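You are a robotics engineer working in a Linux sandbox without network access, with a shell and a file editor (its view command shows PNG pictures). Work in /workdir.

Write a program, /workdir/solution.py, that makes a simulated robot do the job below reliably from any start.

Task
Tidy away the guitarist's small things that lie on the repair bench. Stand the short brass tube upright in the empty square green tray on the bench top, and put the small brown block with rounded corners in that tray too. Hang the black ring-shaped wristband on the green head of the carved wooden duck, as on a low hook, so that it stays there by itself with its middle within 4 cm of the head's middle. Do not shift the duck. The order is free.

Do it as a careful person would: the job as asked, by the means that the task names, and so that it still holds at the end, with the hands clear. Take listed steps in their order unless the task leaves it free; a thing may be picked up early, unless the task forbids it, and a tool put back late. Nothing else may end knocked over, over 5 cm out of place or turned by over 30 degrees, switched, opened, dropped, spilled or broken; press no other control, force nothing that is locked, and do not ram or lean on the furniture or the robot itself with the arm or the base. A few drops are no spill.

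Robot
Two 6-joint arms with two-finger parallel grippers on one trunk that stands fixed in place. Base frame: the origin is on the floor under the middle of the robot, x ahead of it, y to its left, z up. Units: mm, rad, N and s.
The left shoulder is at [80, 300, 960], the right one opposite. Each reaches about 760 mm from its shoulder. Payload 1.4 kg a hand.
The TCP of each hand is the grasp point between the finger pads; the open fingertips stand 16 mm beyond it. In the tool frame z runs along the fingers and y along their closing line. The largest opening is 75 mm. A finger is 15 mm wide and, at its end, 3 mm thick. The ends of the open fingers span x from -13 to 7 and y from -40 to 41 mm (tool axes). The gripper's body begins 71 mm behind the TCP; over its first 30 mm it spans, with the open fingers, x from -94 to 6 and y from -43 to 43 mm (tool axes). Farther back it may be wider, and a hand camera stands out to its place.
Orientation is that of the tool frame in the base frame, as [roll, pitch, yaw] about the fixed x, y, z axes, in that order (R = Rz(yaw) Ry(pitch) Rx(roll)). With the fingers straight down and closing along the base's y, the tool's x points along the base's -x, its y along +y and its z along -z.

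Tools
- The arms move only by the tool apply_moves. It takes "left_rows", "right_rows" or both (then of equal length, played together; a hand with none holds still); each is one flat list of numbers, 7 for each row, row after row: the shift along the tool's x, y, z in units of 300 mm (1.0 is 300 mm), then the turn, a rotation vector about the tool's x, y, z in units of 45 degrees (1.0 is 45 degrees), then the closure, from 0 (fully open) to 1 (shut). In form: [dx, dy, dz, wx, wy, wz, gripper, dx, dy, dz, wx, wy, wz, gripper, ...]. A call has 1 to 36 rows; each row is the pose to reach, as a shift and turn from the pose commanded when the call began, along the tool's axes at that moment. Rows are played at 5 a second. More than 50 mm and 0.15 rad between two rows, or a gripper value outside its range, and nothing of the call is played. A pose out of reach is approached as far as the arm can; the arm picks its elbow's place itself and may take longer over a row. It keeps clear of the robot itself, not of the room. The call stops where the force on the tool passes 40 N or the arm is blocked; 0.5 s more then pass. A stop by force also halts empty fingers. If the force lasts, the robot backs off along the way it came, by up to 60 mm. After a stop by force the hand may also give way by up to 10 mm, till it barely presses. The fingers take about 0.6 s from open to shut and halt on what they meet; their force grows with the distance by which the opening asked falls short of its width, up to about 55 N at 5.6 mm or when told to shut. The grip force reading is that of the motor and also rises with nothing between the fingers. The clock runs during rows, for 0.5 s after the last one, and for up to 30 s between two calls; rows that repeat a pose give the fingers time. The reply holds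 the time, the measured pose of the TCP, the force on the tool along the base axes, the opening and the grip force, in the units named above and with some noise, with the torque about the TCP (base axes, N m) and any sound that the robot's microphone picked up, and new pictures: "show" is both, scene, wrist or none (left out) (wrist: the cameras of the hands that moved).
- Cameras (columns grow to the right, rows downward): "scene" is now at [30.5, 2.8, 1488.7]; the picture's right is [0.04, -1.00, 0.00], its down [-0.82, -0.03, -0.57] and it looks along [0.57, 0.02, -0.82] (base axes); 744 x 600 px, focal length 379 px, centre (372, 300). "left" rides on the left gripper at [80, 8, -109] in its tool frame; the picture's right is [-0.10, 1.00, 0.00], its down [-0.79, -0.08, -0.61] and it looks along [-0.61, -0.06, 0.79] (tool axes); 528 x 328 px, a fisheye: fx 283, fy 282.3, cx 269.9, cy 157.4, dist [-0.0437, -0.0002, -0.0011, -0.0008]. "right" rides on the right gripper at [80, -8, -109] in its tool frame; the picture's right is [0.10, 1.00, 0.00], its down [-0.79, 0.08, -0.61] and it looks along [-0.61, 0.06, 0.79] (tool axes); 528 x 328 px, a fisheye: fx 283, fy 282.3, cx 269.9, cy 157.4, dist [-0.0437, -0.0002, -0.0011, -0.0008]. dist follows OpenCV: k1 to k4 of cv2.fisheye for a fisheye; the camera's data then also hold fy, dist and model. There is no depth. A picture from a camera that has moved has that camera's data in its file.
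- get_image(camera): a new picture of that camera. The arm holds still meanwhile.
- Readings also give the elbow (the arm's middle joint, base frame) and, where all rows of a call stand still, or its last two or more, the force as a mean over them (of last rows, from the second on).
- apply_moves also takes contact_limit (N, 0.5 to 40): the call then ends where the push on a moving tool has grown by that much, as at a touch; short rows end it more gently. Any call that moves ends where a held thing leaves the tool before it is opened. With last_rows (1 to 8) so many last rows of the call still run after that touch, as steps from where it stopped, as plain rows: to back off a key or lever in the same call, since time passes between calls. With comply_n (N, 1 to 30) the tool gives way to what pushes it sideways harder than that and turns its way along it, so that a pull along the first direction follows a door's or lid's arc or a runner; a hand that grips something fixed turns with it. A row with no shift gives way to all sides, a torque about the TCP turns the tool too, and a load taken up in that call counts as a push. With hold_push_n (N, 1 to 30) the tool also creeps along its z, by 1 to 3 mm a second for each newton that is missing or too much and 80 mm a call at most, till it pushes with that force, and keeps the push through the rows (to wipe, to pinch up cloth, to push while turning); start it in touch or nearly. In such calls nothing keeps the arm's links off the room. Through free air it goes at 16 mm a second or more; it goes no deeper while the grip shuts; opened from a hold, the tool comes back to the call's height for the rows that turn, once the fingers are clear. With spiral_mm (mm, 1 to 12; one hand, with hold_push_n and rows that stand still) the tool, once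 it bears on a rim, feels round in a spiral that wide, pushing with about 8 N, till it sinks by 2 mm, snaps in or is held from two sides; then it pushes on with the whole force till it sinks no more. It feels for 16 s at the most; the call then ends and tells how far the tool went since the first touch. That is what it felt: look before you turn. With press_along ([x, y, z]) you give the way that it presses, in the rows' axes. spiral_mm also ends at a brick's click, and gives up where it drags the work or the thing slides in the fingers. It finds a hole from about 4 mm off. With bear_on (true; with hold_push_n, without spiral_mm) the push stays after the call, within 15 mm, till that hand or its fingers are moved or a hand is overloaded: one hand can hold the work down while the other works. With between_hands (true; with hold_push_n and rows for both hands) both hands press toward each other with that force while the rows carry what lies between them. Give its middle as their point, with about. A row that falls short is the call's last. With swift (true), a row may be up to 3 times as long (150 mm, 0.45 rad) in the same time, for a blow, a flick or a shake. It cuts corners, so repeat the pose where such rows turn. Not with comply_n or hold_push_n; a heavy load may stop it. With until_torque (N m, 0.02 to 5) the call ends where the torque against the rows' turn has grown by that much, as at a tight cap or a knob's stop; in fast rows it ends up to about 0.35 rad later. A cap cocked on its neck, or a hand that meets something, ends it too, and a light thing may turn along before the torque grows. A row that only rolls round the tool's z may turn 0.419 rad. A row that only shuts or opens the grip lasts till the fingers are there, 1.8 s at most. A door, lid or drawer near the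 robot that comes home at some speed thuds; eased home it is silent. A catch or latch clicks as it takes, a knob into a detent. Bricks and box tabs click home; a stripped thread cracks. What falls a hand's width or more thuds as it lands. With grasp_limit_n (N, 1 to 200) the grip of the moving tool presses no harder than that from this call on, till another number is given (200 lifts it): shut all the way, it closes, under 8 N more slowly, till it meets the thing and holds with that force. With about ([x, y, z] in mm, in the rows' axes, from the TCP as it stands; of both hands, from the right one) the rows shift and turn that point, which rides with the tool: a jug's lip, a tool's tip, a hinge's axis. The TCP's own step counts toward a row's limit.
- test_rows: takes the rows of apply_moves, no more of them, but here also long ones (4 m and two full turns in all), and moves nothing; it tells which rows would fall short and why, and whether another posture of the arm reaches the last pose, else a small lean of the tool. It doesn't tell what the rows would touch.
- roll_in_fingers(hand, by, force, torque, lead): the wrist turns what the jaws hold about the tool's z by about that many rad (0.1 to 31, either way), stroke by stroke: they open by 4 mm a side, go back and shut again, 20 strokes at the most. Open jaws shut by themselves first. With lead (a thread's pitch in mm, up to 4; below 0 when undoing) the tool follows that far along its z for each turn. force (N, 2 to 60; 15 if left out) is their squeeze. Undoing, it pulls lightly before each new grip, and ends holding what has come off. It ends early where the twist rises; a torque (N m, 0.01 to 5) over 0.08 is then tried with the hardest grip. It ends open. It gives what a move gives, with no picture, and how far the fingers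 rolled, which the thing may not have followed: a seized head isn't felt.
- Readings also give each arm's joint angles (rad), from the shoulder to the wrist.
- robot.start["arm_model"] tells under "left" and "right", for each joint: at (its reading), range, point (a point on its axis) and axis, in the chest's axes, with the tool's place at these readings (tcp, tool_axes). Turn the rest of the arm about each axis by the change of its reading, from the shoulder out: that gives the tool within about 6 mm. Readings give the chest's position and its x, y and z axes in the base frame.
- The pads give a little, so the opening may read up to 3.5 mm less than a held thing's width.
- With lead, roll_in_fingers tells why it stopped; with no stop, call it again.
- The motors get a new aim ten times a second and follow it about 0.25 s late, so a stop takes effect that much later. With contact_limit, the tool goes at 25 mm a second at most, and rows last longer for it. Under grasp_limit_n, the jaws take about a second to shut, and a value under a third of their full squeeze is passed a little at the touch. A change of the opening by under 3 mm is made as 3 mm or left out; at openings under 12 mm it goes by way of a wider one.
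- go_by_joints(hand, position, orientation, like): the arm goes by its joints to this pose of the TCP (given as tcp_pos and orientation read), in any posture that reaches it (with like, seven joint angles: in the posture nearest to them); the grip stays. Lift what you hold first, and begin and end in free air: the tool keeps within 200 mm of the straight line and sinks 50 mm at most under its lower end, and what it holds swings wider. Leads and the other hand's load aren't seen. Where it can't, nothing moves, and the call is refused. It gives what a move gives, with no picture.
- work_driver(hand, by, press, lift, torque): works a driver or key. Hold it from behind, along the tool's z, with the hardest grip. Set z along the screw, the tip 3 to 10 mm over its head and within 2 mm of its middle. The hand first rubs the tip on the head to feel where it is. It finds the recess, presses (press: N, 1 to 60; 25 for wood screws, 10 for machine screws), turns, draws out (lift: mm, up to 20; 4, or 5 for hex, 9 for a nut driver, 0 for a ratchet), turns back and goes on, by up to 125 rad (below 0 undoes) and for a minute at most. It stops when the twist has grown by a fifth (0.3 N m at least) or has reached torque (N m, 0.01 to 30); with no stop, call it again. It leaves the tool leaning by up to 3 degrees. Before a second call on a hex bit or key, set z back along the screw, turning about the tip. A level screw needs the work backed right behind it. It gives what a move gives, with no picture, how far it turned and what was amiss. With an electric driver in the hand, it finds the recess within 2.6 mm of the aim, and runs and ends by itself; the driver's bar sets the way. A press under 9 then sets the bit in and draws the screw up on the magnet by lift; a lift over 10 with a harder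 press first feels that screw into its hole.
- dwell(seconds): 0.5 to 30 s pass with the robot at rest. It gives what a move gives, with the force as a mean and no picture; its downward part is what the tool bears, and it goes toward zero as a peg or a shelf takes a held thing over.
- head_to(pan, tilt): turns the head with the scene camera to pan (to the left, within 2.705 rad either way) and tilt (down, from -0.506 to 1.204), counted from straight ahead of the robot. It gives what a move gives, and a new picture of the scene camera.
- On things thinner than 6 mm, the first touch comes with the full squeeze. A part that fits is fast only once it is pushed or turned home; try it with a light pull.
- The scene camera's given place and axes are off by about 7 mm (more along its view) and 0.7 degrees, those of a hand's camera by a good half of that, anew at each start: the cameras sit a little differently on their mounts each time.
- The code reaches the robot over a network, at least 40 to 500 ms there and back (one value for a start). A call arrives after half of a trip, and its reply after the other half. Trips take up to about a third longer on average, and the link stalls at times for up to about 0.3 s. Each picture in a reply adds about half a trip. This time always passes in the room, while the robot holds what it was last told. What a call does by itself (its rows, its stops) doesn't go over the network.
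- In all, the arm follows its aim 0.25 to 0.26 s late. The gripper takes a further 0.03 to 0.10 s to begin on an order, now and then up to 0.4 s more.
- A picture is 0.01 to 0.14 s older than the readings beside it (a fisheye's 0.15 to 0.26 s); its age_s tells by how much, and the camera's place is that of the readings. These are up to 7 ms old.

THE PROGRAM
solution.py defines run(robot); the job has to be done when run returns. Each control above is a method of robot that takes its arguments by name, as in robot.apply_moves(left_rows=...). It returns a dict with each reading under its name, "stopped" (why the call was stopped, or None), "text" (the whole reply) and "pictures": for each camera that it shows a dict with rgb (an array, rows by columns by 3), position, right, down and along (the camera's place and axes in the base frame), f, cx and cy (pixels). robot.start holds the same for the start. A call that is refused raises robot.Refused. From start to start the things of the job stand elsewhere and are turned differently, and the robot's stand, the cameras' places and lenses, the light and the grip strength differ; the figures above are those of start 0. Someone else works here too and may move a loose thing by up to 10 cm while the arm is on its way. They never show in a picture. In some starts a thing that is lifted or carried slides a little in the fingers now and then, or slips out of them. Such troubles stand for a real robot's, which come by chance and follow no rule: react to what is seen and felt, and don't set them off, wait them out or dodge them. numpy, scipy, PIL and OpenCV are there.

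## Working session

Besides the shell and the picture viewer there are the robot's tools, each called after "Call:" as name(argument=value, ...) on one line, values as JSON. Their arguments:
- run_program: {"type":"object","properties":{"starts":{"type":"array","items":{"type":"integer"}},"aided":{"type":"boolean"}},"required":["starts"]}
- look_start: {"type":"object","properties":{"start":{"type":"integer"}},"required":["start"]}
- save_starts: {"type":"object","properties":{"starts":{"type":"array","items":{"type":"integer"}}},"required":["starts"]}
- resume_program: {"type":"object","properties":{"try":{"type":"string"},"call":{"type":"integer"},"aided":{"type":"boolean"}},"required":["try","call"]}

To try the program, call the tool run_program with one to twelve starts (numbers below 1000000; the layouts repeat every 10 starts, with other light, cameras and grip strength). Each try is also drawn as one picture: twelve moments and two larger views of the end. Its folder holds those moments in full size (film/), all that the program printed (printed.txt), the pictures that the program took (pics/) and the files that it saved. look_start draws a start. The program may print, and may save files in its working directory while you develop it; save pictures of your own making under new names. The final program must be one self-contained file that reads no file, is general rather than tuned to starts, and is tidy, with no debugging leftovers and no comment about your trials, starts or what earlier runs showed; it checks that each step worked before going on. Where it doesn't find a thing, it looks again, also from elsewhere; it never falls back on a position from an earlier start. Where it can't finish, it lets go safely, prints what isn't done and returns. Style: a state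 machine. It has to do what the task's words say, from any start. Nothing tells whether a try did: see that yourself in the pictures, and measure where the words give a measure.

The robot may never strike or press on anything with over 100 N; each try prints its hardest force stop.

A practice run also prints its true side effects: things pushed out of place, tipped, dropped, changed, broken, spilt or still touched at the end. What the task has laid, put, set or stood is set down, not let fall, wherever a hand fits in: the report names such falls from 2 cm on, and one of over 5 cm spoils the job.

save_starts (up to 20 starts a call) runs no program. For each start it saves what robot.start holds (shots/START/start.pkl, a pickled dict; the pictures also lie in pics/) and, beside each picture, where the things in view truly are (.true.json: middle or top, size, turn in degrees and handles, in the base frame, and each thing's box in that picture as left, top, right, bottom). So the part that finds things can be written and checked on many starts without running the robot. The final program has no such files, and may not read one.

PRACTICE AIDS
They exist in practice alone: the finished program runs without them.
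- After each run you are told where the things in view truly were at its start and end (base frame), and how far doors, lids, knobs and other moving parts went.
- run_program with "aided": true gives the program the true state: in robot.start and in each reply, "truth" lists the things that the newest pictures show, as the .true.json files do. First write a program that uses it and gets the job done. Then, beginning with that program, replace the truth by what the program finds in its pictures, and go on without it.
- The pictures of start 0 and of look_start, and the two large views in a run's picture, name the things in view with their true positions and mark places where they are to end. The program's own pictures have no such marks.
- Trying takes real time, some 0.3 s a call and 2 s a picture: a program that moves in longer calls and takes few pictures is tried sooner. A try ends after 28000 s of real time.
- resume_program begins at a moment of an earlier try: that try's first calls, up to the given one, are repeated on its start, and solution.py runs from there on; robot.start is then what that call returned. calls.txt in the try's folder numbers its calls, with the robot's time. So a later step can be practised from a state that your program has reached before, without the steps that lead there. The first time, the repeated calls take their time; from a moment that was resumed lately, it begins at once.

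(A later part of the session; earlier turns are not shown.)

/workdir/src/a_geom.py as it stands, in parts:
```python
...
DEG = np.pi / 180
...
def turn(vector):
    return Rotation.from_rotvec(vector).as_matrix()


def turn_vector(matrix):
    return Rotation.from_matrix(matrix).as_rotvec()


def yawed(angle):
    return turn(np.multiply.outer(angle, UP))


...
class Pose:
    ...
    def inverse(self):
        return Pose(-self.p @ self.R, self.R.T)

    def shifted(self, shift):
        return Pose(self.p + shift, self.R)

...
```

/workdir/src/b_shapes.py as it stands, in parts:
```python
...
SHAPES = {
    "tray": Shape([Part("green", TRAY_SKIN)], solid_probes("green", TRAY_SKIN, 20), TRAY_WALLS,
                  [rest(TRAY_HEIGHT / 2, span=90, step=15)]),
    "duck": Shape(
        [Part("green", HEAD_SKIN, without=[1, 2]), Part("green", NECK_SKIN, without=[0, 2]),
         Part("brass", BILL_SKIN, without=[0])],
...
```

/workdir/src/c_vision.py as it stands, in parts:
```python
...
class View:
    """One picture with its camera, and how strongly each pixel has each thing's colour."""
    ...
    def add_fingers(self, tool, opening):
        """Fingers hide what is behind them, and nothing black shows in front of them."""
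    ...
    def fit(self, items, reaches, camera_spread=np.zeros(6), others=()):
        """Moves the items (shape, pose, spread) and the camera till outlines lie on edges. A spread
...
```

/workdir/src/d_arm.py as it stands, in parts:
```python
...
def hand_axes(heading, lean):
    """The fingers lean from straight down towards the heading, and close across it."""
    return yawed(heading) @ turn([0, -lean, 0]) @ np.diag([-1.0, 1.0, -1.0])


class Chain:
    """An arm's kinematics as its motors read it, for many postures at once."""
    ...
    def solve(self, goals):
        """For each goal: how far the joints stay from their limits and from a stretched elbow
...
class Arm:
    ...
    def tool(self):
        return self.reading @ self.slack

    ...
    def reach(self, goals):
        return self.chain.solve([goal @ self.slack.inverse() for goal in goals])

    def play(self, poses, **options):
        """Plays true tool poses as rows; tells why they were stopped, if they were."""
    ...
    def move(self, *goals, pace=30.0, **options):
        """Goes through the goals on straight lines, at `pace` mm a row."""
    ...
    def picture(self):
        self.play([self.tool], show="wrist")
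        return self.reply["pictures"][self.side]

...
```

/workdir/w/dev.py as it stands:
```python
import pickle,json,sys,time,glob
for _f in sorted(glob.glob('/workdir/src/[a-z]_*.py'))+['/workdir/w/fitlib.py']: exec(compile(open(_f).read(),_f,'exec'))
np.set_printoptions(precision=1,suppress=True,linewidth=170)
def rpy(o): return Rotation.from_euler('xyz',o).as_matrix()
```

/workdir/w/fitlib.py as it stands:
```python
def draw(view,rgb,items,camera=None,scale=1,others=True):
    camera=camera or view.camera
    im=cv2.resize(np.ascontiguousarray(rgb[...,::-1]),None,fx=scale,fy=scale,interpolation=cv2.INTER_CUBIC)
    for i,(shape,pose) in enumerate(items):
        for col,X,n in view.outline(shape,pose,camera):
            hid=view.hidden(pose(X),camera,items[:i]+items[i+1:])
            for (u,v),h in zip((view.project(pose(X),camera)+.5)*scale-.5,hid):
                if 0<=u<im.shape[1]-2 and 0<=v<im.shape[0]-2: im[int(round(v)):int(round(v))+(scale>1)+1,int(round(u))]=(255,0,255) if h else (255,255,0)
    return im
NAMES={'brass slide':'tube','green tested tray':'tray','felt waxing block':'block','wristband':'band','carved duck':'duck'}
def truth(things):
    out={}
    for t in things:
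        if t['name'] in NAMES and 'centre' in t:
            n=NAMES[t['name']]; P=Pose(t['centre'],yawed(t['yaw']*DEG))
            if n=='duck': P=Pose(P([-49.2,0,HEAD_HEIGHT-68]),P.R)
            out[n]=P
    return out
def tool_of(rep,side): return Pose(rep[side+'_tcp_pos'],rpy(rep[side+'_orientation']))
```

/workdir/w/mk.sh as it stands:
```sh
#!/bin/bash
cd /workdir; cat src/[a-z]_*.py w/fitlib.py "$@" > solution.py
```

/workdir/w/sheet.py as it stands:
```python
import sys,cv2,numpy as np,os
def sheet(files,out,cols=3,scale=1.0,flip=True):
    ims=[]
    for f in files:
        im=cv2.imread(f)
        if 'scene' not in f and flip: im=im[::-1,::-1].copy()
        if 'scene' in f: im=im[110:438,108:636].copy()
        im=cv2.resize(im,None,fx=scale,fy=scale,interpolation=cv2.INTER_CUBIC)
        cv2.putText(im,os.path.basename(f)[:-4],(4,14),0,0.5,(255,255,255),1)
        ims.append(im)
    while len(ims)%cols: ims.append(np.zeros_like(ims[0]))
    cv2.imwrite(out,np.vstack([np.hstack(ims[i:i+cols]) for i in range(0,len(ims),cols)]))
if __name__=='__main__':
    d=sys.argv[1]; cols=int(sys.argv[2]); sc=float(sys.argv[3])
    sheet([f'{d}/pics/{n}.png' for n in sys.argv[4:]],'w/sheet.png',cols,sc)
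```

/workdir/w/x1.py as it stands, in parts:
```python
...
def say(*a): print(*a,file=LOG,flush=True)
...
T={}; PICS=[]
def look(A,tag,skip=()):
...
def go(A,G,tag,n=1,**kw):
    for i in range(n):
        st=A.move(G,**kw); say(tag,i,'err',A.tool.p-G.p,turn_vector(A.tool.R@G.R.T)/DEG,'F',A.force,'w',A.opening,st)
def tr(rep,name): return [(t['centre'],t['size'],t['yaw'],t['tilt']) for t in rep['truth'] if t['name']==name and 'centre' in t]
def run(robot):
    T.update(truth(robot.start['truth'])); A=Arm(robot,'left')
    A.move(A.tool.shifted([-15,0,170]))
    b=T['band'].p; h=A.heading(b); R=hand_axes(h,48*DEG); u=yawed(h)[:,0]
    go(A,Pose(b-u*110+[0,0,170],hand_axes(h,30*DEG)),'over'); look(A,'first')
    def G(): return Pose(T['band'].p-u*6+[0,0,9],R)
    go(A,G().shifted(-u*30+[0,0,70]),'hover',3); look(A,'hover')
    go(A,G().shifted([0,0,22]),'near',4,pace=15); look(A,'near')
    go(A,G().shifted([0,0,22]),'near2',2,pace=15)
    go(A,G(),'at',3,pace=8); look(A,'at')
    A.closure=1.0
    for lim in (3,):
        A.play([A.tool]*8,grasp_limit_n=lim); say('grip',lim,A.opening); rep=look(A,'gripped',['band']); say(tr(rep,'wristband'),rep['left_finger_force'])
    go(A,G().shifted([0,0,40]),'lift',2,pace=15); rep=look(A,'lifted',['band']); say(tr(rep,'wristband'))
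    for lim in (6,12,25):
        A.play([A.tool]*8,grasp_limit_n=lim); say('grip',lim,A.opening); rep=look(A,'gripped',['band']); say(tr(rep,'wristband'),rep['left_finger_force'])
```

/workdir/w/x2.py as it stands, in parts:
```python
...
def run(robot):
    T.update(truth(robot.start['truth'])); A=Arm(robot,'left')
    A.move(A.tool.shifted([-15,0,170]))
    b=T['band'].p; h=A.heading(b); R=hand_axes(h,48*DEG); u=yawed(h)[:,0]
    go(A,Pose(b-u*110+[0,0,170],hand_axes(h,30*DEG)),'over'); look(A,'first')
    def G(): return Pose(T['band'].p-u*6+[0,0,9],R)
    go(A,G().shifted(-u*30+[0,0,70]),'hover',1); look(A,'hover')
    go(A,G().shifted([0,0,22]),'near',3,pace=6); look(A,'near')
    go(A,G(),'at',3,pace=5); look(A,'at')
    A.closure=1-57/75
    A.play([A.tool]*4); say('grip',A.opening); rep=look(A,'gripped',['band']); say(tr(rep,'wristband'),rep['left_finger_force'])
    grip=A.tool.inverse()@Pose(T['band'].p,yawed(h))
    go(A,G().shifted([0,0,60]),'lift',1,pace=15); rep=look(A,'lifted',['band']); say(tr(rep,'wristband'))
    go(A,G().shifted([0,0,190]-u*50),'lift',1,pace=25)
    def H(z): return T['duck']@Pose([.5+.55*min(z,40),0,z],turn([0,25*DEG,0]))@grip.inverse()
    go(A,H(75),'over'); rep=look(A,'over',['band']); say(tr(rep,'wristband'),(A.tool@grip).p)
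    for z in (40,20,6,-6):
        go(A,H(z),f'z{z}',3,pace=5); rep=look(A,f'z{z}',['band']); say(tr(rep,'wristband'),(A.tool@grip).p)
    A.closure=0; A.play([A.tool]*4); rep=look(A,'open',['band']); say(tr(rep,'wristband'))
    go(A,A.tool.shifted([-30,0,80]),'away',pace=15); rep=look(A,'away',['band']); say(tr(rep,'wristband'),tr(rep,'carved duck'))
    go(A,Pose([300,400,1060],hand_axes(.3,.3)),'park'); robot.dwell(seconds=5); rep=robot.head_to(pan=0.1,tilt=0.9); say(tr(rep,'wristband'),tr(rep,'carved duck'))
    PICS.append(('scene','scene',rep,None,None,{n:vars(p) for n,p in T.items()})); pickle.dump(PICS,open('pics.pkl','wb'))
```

View /workdir/w/sheet.png

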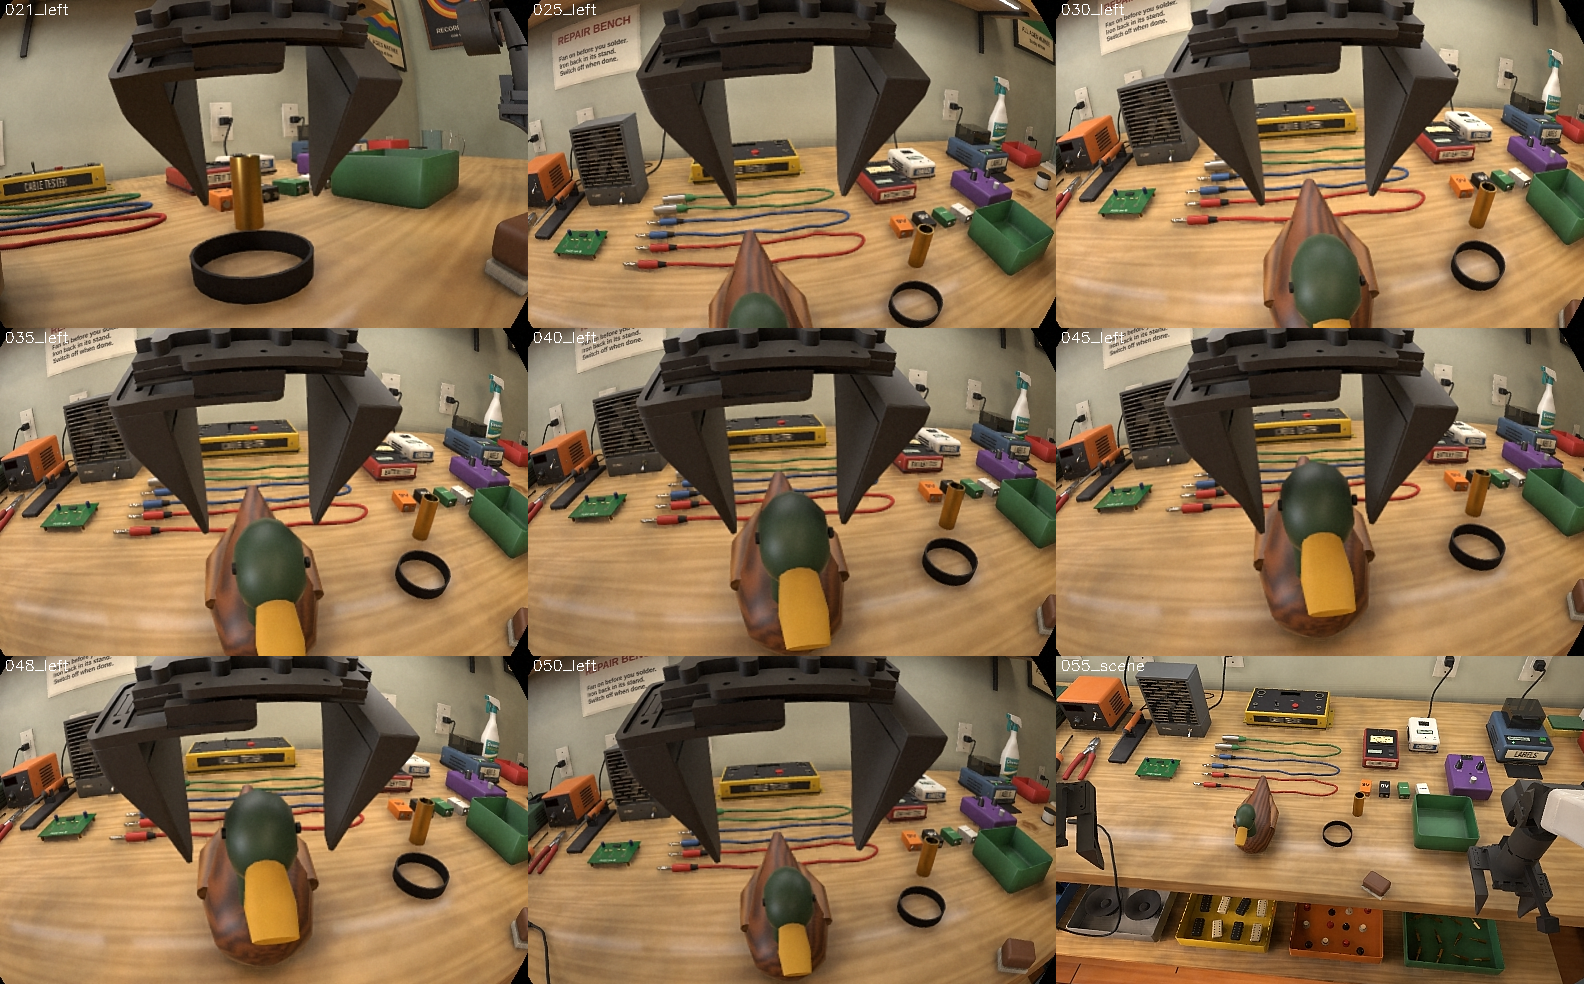

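```bash
cd /workdir; python3 - <<'E'
s=open('w/x1.py').read()
s=s[:s.index("    go(A,G().shifted([0,0,22]),'near'")]
s=s.replace("'hover',3)","'hover',1)")
s+='''    v=yawed(h)[:,1]
    def quiet(G,n,**kw):
        for i in range(n): st=A.move(G,**kw)
        return st
    for w,side in ((57,0),(52,0),(60,0),(47,0),(0,1),(57,0),(0,-1)):
        off=v*side*33
        A.closure=1-30/75 if side else 0
        quiet(G().shifted([0,0,22]+off),2,pace=6); look(A,'near'); quiet(G().shifted(off),3,pace=5); P=A.tool; b0=T['band'].p
        A.closure=1-w/75; A.play([A.tool]*5,**({'grasp_limit_n':20} if side else {})); say('GRIP',w,side,A.opening,A.reply['left_finger_force'])
        st=quiet(P.shifted([0,0,60]),1,pace=12); rep=look(A,'lifted',['band']); say('  up',st,tr(rep,'wristband'),A.tool.p-P.p+b0,A.reply['left_finger_force'])
        st=quiet(P.shifted([0,0,40]-u*40),1,pace=25); st=quiet(P.shifted([0,0,40]),1,pace=25); A.picture(); say('  up',st,tr(A.reply,'wristband'),A.tool.p-P.p+b0)
        quiet(P.shifted([0,0,10]),1,pace=8); quiet(P,2,pace=5); A.closure=1-14/75 if side else 0; A.play([A.tool]*4); quiet(P.shifted([0,0,70]),1,pace=12); A.picture(); T.update(truth(A.reply['truth']))
'''
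open('w/x3.py','w').write(s)
E
w/mk.sh w/x3.py
```

```text
(no output)
```

Call:
run_program(starts=[12,14], aided=true)

```text
start 12: the program ran to its end; ended at 242 s after 131 calls; force stops 0; side effects: none; picture: runs/009_start12/film.png
truly, at the start (base frame, mm): brass slide middle [654.0, -26.0, 880.0], turned -165.0 degrees; green tested tray top [620.0, -220.0, 853.0], turned 0.0 degrees; felt waxing block middle [444.0, -71.0, 865.0], turned 57.0 degrees; wristband middle [580.0, 10.0, 857.0], turned 0.0 degrees; carved duck middle [563.0, 200.0, 918.0], turned 0.0 degrees; green tested tray middle [620.0, -220.0, 875.0], turned 0.0 degrees; red instrument lead plug middle [710.0, 348.0, 857.0], turned 0.0 degrees; fuzz pedal foot button middle [748.0, -300.0, 897.0], slid to -0.0 (shut 0.0, open 3.0); red instrument lead far plug middle [750.0, 338.0, 857.0], turned 0.0 degrees; rechargeable battery middle [734.0, -186.0, 859.0], turned 99.0 degrees; red instrument lead middle [730.0, 174.0, 854.0]; guitar lead far plug middle [555.0, 628.0, 857.0], turned -1.0 degrees; rechargeable battery middle [734.0, -138.0, 859.0], turned 94.0 degrees; blue instrument lead plug middle [785.0, 348.0, 857.0], turned 0.0 degrees; fuzz pedal middle [790.0, -300.0, 870.0], turned -90.0 degrees; nine volt battery middle [734.0, -90.0, 859.0], turned 89.0 degrees
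truly, at the end (base frame, mm): brass slide middle [654.0, -26.0, 880.0], turned -165.0 degrees; green tested tray top [620.0, -220.0, 853.0], turned 0.0 degrees; felt waxing block middle [444.0, -71.0, 865.0], turned 57.0 degrees; wristband middle [563.0, 18.0, 857.0], turned 6.0 degrees; carved duck middle [563.0, 200.0, 918.0], turned 0.0 degrees; nine volt battery middle [734.0, -43.0, 859.0], turned 84.0 degrees; nine volt battery middle [734.0, -90.0, 859.0], turned 89.0 degrees; green tested tray middle [620.0, -220.0, 875.0], turned 0.0 degrees; rechargeable battery middle [734.0, -138.0, 859.0], turned 94.0 degrees; red instrument lead middle [730.0, 174.0, 854.0]; rechargeable battery middle [734.0, -186.0, 859.0], turned 99.0 degrees; blue instrument lead middle [804.0, 174.0, 854.0]; fuzz pedal foot button middle [748.0, -300.0, 897.0], slid to -0.0 (shut 0.0, open 3.0); battery tester middle [890.0, -80.0, 867.0], turned -90.0 degrees; fuzz pedal fuzz knob middle [802.0, -274.0, 899.0], turned to 135.0 degrees (shut 0.0, open 270.0); green microphone lead middle [885.0, 168.0, 854.0]
truly, parts that move: fuzz pedal foot button slides from 0 (shut) to 3 (open) mm: -0 at the start, -0 to -0 on the way, -0 at the end; fuzz pedal fuzz knob turns from 0 (shut) to 270 (open) degrees: 135 at the start, 135 to 135 on the way, 135 at the end

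start 14: the program ran to its end; ended at 193 s after 131 calls; force stops 0; side effects: none; picture: runs/009_start14/film.png
truly, at the start (base frame, mm): brass slide middle [572.0, -66.0, 880.0], turned -59.0 degrees; green tested tray top [620.0, -220.0, 853.0], turned 0.0 degrees; felt waxing block middle [454.0, -107.0, 865.0], turned -77.0 degrees; wristband middle [580.0, 10.0, 857.0], turned 0.0 degrees; carved duck middle [563.0, 200.0, 918.0], turned 0.0 degrees; green tested tray middle [620.0, -220.0, 875.0], turned 0.0 degrees; red instrument lead plug middle [710.0, 348.0, 857.0], turned 0.0 degrees; fuzz pedal foot button middle [748.0, -300.0, 897.0], slid to -0.0 (shut 0.0, open 3.0); rechargeable battery middle [734.0, -186.0, 859.0], turned 99.0 degrees; red instrument lead far plug middle [750.0, 338.0, 857.0], turned 0.0 degrees; red instrument lead middle [730.0, 174.0, 854.0]; guitar lead far plug middle [555.0, 628.0, 857.0], turned -1.0 degrees; rechargeable battery middle [734.0, -138.0, 859.0], turned 94.0 degrees; blue instrument lead plug middle [785.0, 348.0, 857.0], turned 0.0 degrees; fuzz pedal middle [790.0, -300.0, 870.0], turned -90.0 degrees; nine volt battery middle [734.0, -90.0, 859.0], turned 89.0 degrees
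truly, at the end (base frame, mm): brass slide middle [572.0, -66.0, 880.0], turned -59.0 degrees; green tested tray top [620.0, -220.0, 853.0], turned 0.0 degrees; felt waxing block middle [454.0, -107.0, 865.0], turned -77.0 degrees; wristband middle [572.0, 19.0, 857.0], turned 6.0 degrees; carved duck middle [563.0, 200.0, 918.0], turned 0.0 degrees; nine volt battery middle [734.0, -43.0, 859.0], turned 84.0 degrees; nine volt battery middle [734.0, -90.0, 859.0], turned 89.0 degrees; green tested tray middle [620.0, -220.0, 875.0], turned 0.0 degrees; rechargeable battery middle [734.0, -138.0, 859.0], turned 94.0 degrees; red instrument lead middle [730.0, 174.0, 854.0]; rechargeable battery middle [734.0, -186.0, 859.0], turned 99.0 degrees; blue instrument lead middle [804.0, 174.0, 854.0]; battery tester test button middle [850.0, -105.0, 889.0], slid to -0.0 (shut 0.0, open 3.0); fuzz pedal foot button middle [748.0, -300.0, 897.0], slid to -0.0 (shut 0.0, open 3.0); battery tester middle [890.0, -80.0, 867.0], turned -90.0 degrees; fuzz pedal fuzz knob middle [802.0, -274.0, 899.0], turned to 135.0 degrees (shut 0.0, open 270.0)
truly, parts that move: fuzz pedal foot button slides from 0 (shut) to 3 (open) mm: -0 at the start, -0 to -0 on the way, -0 at the end; fuzz pedal fuzz knob turns from 0 (shut) to 270 (open) degrees: 135 at the start, 135 to 135 on the way, 135 at the end; battery tester test button slides from 0 (shut) to 3 (open) mm: -0 at the start, -0 to -0 on the way, -0 at the end
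```

```bash
cd /workdir; for d in $(ls -d runs/* | tail -2); do grep -E "GRIP|  up" $d/log.txt | sed 's/\[68.0, 65.0, 14.0\], //' | cut -c1-150; done
```

```text
GRIP 57 0 57.2 0.1
  up None [([577.0, 17.0, 857.0], 10.0, 0)] [576.3  12.  895.4] 0.0
  up None [([577.0, 17.0, 857.0], 10.0, 0)] [580.7   9.8 909.4]
GRIP 52 0 52.0 0.8
  up None [([583.0, 23.0, 857.0], 7.0, 0)] [584.7  25.  897. ] 0.0
  up None [([583.0, 23.0, 857.0], 7.0, 0)] [585.1  24.3 909.5]
GRIP 60 0 60.2 1.4
  up None [([574.0, 14.0, 857.0], 4.0, 0)] [573.5  10.8 897.6] 0.0
  up None [([574.0, 14.0, 857.0], 4.0, 0)] [575.3  10.2 908.7]
GRIP 47 0 47.2 0.9
  up None [([573.0, 14.0, 857.0], 7.0, 0)] [573.7  15.7 896.8] 0.0
  up None [([573.0, 14.0, 857.0], 7.0, 0)] [575.3  13.3 910.6]
GRIP 0 1 3.6 17.8
  up None [([566.0, 24.0, 899.0], 6.0, 3)] [566.1  21.3 899.4] 18.0
  up None [([568.0, 24.0, 908.0], 6.0, 3)] [566.6  19.8 908.1]
GRIP 57 0 56.8 0.0
  up None [([564.0, 25.0, 857.0], 7.0, 0)] [564.4  25.8 894.8] 0.1
  up None [([564.0, 25.0, 857.0], 7.0, 0)] [568.4  23.4 909.3]
GRIP 0 -1 3.8 21.3
  up None [([559.0, 25.0, 898.0], 6.0, 2)] [560.8  30.2 897.7] 20.2
  up None [([561.0, 19.0, 910.0], 7.0, 6)] [561.9  24.2 909.2]
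GRIP 57 0 57.3 1.6
  up None [([583.0, 16.0, 857.0], 15.0, 0)] [578.7  12.2 897.9] 0.0
  up None [([583.0, 16.0, 857.0], 15.0, 0)] [580.1  10.3 910. ]
GRIP 52 0 52.2 1.8
  up None [([587.0, 20.0, 857.0], 7.0, 0)] [588.   25.7 898.5] 0.0
  up None [([587.0, 20.0, 857.0], 7.0, 0)] [588.7  25.9 908.8]
GRIP 60 0 60.0 0.7
  up None [([583.0, 15.0, 857.0], 0.0, 0)] [583.7  12.4 895.6] 0.0
  up None [([583.0, 15.0, 857.0], 0.0, 0)] [584.2  12.4 910.2]
GRIP 47 0 47.0 0.0
  up None [([584.0, 18.0, 857.0], 7.0, 0)] [581.2  17.2 898.3] 0.0
  up None [([584.0, 18.0, 857.0], 7.0, 0)] [584.1  16.  909.7]
GRIP 0 1 3.5 25.2
  up None [([574.0, 25.0, 898.0], 7.0, 1)] [572.1  23.7 899.7] 24.9
  up None [([578.0, 24.0, 909.0], 7.0, 3)] [574.5  21.5 908.6]
GRIP 57 0 57.3 0.6
  up None [([574.0, 24.0, 857.0], 7.0, 0)] [575.3  24.3 896.9] 0.0
  up None [([574.0, 24.0, 857.0], 7.0, 0)] [577.1  24.1 907.8]
GRIP 0 -1 3.5 18.8
  up None [([571.0, 23.0, 898.0], 7.0, 3)] [572.1  25.9 897.5] 18.5
  up None [([571.0, 19.0, 909.0], 6.0, 3)] [572.5  23.2 907.9]
```

```bash
cd /workdir
cat > w/k1.py <<'E'
exec(open('w/dev.py').read())
st=pickle.load(open('shots/0/start.pkl','rb')); C=Chain(st,'left')
print(C.limits)
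for z in (866,900,960,1000,1040):
    line=f'z{z} '
    for r in (380,420,460,500,540,580,620,660):
        L=np.arange(-30,70,2.5); sp,_=C.solve([Pose([60+r,300,z],hand_axes(0,l*DEG)) for l in L]); 
        line+=f'| r{r}: '+'/'.join(f'{L[sp>m].min():.0f}' if (sp>m).any() else '-' for m in (0,.1))
    print(line)
E
python3 w/k1.py
python3 - <<'E'
s=open('w/x1.py').read()
s=s[:s.index("    go(A,G().shifted([0,0,22]),'near'")]
s=s.replace("'hover',3)","'hover',1)")
s+='''    v=yawed(h)[:,1]; side=1; off=v*side*33
    A.closure=1-30/75
    go(A,G().shifted([0,0,22]+off),'near',2,pace=6); look(A,'near'); go(A,G().shifted(off),'at',3,pace=5)
    A.closure=1; A.play([A.tool]*5,grasp_limit_n=20); say('grip',A.opening)
    g0=A.tool.inverse()@Pose(T['band'].p,yawed(h)); g0.p[1]=-side*33; P=A.tool; grip=g0
    def held(rep):
        v=View(rep['pictures']['left'],A.tool@A.mount); v.add_fingers(A.tool,A.opening); v.camera=A.mount
        _,(m,)=v.fit([(SHAPES['band'],g0,np.r_[4,1.5,4,.06,.15,.06])],(12,9,6,4,3,2,2)); W=A.tool@m.pose
        say('   held',m.pose.p,turn_vector(m.pose.R@g0.R.T)/DEG,f'q{m.quality:.2f} v{m.visible:.2f}',W.p,f'tilt {np.arccos(W.R[2,2])/DEG:.0f}',tr(rep,'wristband')); return m.pose
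    go(A,P.shifted([0,0,60]),'lift',1,pace=15); grip=held(look(A,'lifted',['band']))
    go(A,P.shifted([0,0,175]-u*50),'lift',1,pace=25)
    def H(z,t=22): return T['duck']@Pose([.5+.55*min(z,36),3*side,z],turn([0,t*DEG,0]))@grip.inverse()
    say(A.reach([H(55,15),H(36),H(20),H(-6)])[0])
    go(A,H(60,15),'over'); grip=held(look(A,'over',['band']))
    for z in (36,20,6,-6):
        go(A,H(z),f'z{z}',2,pace=5); held(look(A,f'z{z}',['band']))
    A.closure=1-13/75; A.play([A.tool]*4); rep=look(A,'open',['band']); say(A.opening,tr(rep,'wristband'))
    go(A,A.tool.shifted([0,0,50]),'away',pace=8); rep=look(A,'away',['band']); say(tr(rep,'wristband'),tr(rep,'carved duck'))
    A.closure=0; go(A,A.tool.shifted([-60,-33,20]),'away',pace=15); rep=look(A,'away',['band'])
    go(A,Pose([300,400,1060],hand_axes(.3,.3)),'park'); robot.dwell(seconds=5); rep=robot.head_to(pan=0.1,tilt=0.9); say(tr(rep,'wristband'),tr(rep,'carved duck'))
    PICS.append(('scene','scene',rep,None,None,{n:vars(p) for n,p in T.items()})); pickle.dump(PICS,open('pics.pkl','wb'))
'''
open('w/x4.py','w').write(s)
E
w/mk.sh w/x4.py
```

```text
[[-2.6  3. ]
 [-1.5  2.1]
 [ 0.   3.1]
 [-1.5  1.5]
 [ 0.   3.1]
 [-2.1  2.1]]
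z866 | r380: -15/-12| r420: -8/-5| r460: 0/2| r500: 10/12| r540: 18/20| r580: 28/30| r620: 38/40| r660: 48/48
z900 | r380: -12/-8| r420: -5/-2| r460: 2/5| r500: 12/15| r540: 22/22| r580: 30/32| r620: 40/42| r660: 48/50
z960 | r380: -2/0| r420: 2/5| r460: 10/12| r500: 18/20| r540: 28/30| r580: 35/38| r620: 45/48| r660: 52/55
z1000 | r380: 5/8| r420: 10/12| r460: 15/18| r500: 22/25| r540: 32/35| r580: 40/42| r620: 48/50| r660: 58/60
z1040 | r380: 10/15| r420: 15/18| r460: 22/25| r500: 30/32| r540: 38/40| r580: 45/48| r620: 52/55| r660: 62/65
```

Call:
run_program(starts=[12], aided=true)

```text
start 12: the program ran to its end; ended at 76 s after 38 calls; force stops 0; side effects: none; picture: runs/010_start12/film.png
truly, at the start (base frame, mm): brass slide middle [654.0, -26.0, 880.0], turned -165.0 degrees; green tested tray top [620.0, -220.0, 853.0], turned 0.0 degrees; felt waxing block middle [444.0, -71.0, 865.0], turned 57.0 degrees; wristband middle [580.0, 10.0, 857.0], turned 0.0 degrees; carved duck middle [563.0, 200.0, 918.0], turned 0.0 degrees; green tested tray middle [620.0, -220.0, 875.0], turned 0.0 degrees; red instrument lead plug middle [710.0, 348.0, 857.0], turned 0.0 degrees; fuzz pedal foot button middle [748.0, -300.0, 897.0], slid to -0.0 (shut 0.0, open 3.0); red instrument lead far plug middle [750.0, 338.0, 857.0], turned 0.0 degrees; rechargeable battery middle [734.0, -186.0, 859.0], turned 99.0 degrees; red instrument lead middle [730.0, 174.0, 854.0]; guitar lead far plug middle [555.0, 628.0, 857.0], turned -1.0 degrees; rechargeable battery middle [734.0, -138.0, 859.0], turned 94.0 degrees; blue instrument lead plug middle [785.0, 348.0, 857.0], turned 0.0 degrees; fuzz pedal middle [790.0, -300.0, 870.0], turned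 -90.0 degrees; nine volt battery middle [734.0, -90.0, 859.0], turned 89.0 degrees
truly, at the end (base frame, mm): brass slide middle [654.0, -26.0, 880.0], turned -165.0 degrees; green tested tray top [620.0, -220.0, 853.0], turned 0.0 degrees; felt waxing block middle [444.0, -71.0, 865.0], turned 57.0 degrees; wristband middle [511.0, 204.0, 953.0], turned 34.0 degrees; carved duck middle [563.0, 200.0, 918.0], turned 0.0 degrees; green tested tray middle [620.0, -220.0, 875.0], turned 0.0 degrees; fuzz pedal foot button middle [748.0, -300.0, 897.0], slid to -0.0 (shut 0.0, open 3.0); rechargeable battery middle [734.0, -186.0, 859.0], turned 99.0 degrees; rechargeable battery middle [734.0, -138.0, 859.0], turned 94.0 degrees; fuzz pedal middle [790.0, -300.0, 870.0], turned -90.0 degrees; nine volt battery middle [734.0, -90.0, 859.0], turned 89.0 degrees; guitar lead far plug middle [555.0, 628.0, 857.0], turned -1.0 degrees; fuzz pedal fuzz knob middle [802.0, -274.0, 899.0], turned to 135.0 degrees (shut 0.0, open 270.0); fuzz pedal level knob middle [802.0, -326.0, 899.0], turned to 135.0 degrees (shut 0.0, open 270.0); nine volt battery middle [734.0, -43.0, 859.0], turned 84.0 degrees
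truly, parts that move: fuzz pedal foot button slides from 0 (shut) to 3 (open) mm: -0 at the start, -0 to -0 on the way, -0 at the end; fuzz pedal fuzz knob turns from 0 (shut) to 270 (open) degrees: 135 at the start, 135 to 135 on the way, 135 at the end; fuzz pedal level knob turns from 0 (shut) to 270 (open) degrees: 135 at the start, 135 to 135 on the way, 135 at the end
```

```bash
cd /workdir; d=$(ls -d runs/* | tail -1); tail -n +10 $d/log.txt | sed 's/\[68.0, 65.0, 14.0\], //' | cut -c1-150; python3 w/sheet.py $d 3 1 $(ls $d/pics | grep png | tail -10 | sed '3d;s/.png//')
```

```text
at 2 err [ 1.  -0.3 -0.1] [-0.2 -0.1 -0.2] F [ 0.6 -1.   3.2] w 30.2 None
grip 4.4
lift 0 err [ -4.3   1.5 -19.9] [ 0.9  1.9 -0. ] F [ 0.2  0.  -2.9] w 4.4 None
look lifted [589.   43.8 905.3] d [ 1.1  0.4 -0.9] [ 0. -0.  0.] tube:0.49 block:0.53 tray:0.66
   held [  1.3 -31.5   9. ] [ 2.3  0.  -2.9] q0.80 v0.78 [578.4  13.5 898.2] tilt 4 [([578.0, 15.0, 898.0], 2.0, 5)]
lift 0 err [-0.2 -1.3  2.4] [ 0.  -0.2  0.2] F [-4.4  2.  -3.3] w 4.4 None
[0.3 0.2 0.3 0.4]
over 0 err [-0.2  1.4  9.6] [-0.7 -1.7 -0.5] F [-4.4  1.  -1.1] w 4.2 None
look over [ 531.9  231.9 1050.3] d [ 1.2 -3.5  5.4] [ 0.1 -0.5 -0.3] tube:0.79 duck:0.70 tray:0.88
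   held [  1.4 -31.5   8.9] [ 2.4 -0.1 -2.5] q0.80 v0.78 [ 534.9  200.7 1040.7] tilt 13 [([535.0, 201.0, 1039.0], 30.0, 13)]
z36 0 err [-1.  -1.2  2. ] [0.2 0.1 0.1] F [-4.6 -0.5 -1.7] w 4.2 None
z36 1 err [-0.8  0.7  0.7] [0.2 0.2 0.2] F [ 1.3 -1.4  2.3] w 4.2 None
look z36 [ 532.4  234.7 1013.1] d [1.1 0.  0.9] [ 0.2 -0.   0.1] tube:0.75 duck:0.65 tray:0.88
   held [  1.2 -31.8   9.4] [ 2.4 -0.2 -2.8] q0.80 v0.78 [ 534.9  203.5 1002.2] tilt 22 [([534.0, 205.0, 1002.0], 33.0, 22)]
z20 0 err [ 1.8  0.9 -8.1] [0.1 1.3 0.1] F [ 5.3 -1.3  3.1] w 4.2 None
z20 1 err [ 0.3 -0.  -3.6] [0.1 0.2 0. ] F [ 4.  -0.4  0.5] w 4.2 None
look z20 [525.  235.7 992.5] d [1.4 1.7 0.4] [0.1 0.2 0. ] tube:0.77 duck:0.47 tray:0.88
   held [  1.3 -31.5   8.8] [ 2.5 -0.2 -2.8] q0.66 v0.78 [526.9 204.6 982.2] tilt 22 [([525.0, 205.0, 980.0], 33.0, 22)]
z6 0 err [0.5 1.5 2.3] [-0.  -0.1  0. ] F [6.1 0.  1.6] w 4.2 None
z6 1 err [-0.6  0.3 -0.4] [-0.1 -0.  -0. ] F [ 5.  -0.5  1.6] w 4.2 None
look z6 [515.3 235.5 980.9] d [-0.6  1.3 -0.3] [ 0.1 -0.1  0.2] tube:0.80 duck:0.45 tray:0.88
   held [  1.3 -31.6   9. ] [ 2.4 -0.  -2.9] q0.47 v0.78 [517.5 204.4 970.5] tilt 22 [([516.0, 205.0, 969.0], 33.0, 22)]
z-6 0 err [ 0.8 -0.2  1.1] [-0.2 -0.5  0.1] F [5.7 0.7 1.4] w 4.2 None
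z-6 1 err [ 0.6 -0.3  0.5] [-0.2 -0.4  0.1] F [-0.5  1.5 -0.9] w 4.2 None
look z-6 [509.8 233.5 970.5] d [ 0.2 -0.2  0.3] [ 0.1 -0.2 -0. ] tube:0.78 duck:0.48 tray:0.87
   held [  1.3 -31.7   9.3] [ 2.3  0.2 -2.9] q0.52 v0.78 [512.2 202.2 959.9] tilt 22 [([511.0, 203.0, 959.0], 33.0, 21)]
look open [509.6 233.4 970.9] d [-0.2 -0.1  0.4] [ 0.1 -0.1 -0. ] tube:0.76 duck:0.47 tray:0.87
13.2 [([511.0, 204.0, 953.0], 34.0, 33)]
away 0 err [-1.   0.1  4.5] [-0.1 -0.5 -0. ] F [-0.9  0.9 -1. ] w 13.2 None
look away [ 508.2  233.4 1025.1] d [-0.6 -0.1 -0.2] [-0.2  0.2  0.1] tube:0.78 block:0.71 duck:0.54 tray:0.88
[([511.0, 204.0, 953.0], 34.0, 33)] [([563.0, 200.0, 918.0], [223.0, 90.0, 136.0], 0.0, 0)]
away 0 err [ 3.1 -1.8 -3.6] [ 0.1  0.4 -0.1] F [ 5.3 -0.7  2.1] w 74.8 None
look away [ 452.2  200.4 1041.8] d [1.  1.9 0.3] [ 0.3 -0.2 -0.1] tube:0.72 block:0.79 duck:0.42 tray:0.90
park 0 err [-0.6  0.3  2.6] [0.5 0.  0. ] F [ 2.1 -0.3  1.4] w 74.8 None
[([511.0, 204.0, 953.0], 34.0, 33)] [([563.0, 200.0, 918.0], [223.0, 90.0, 136.0], 0.0, 0)]
```

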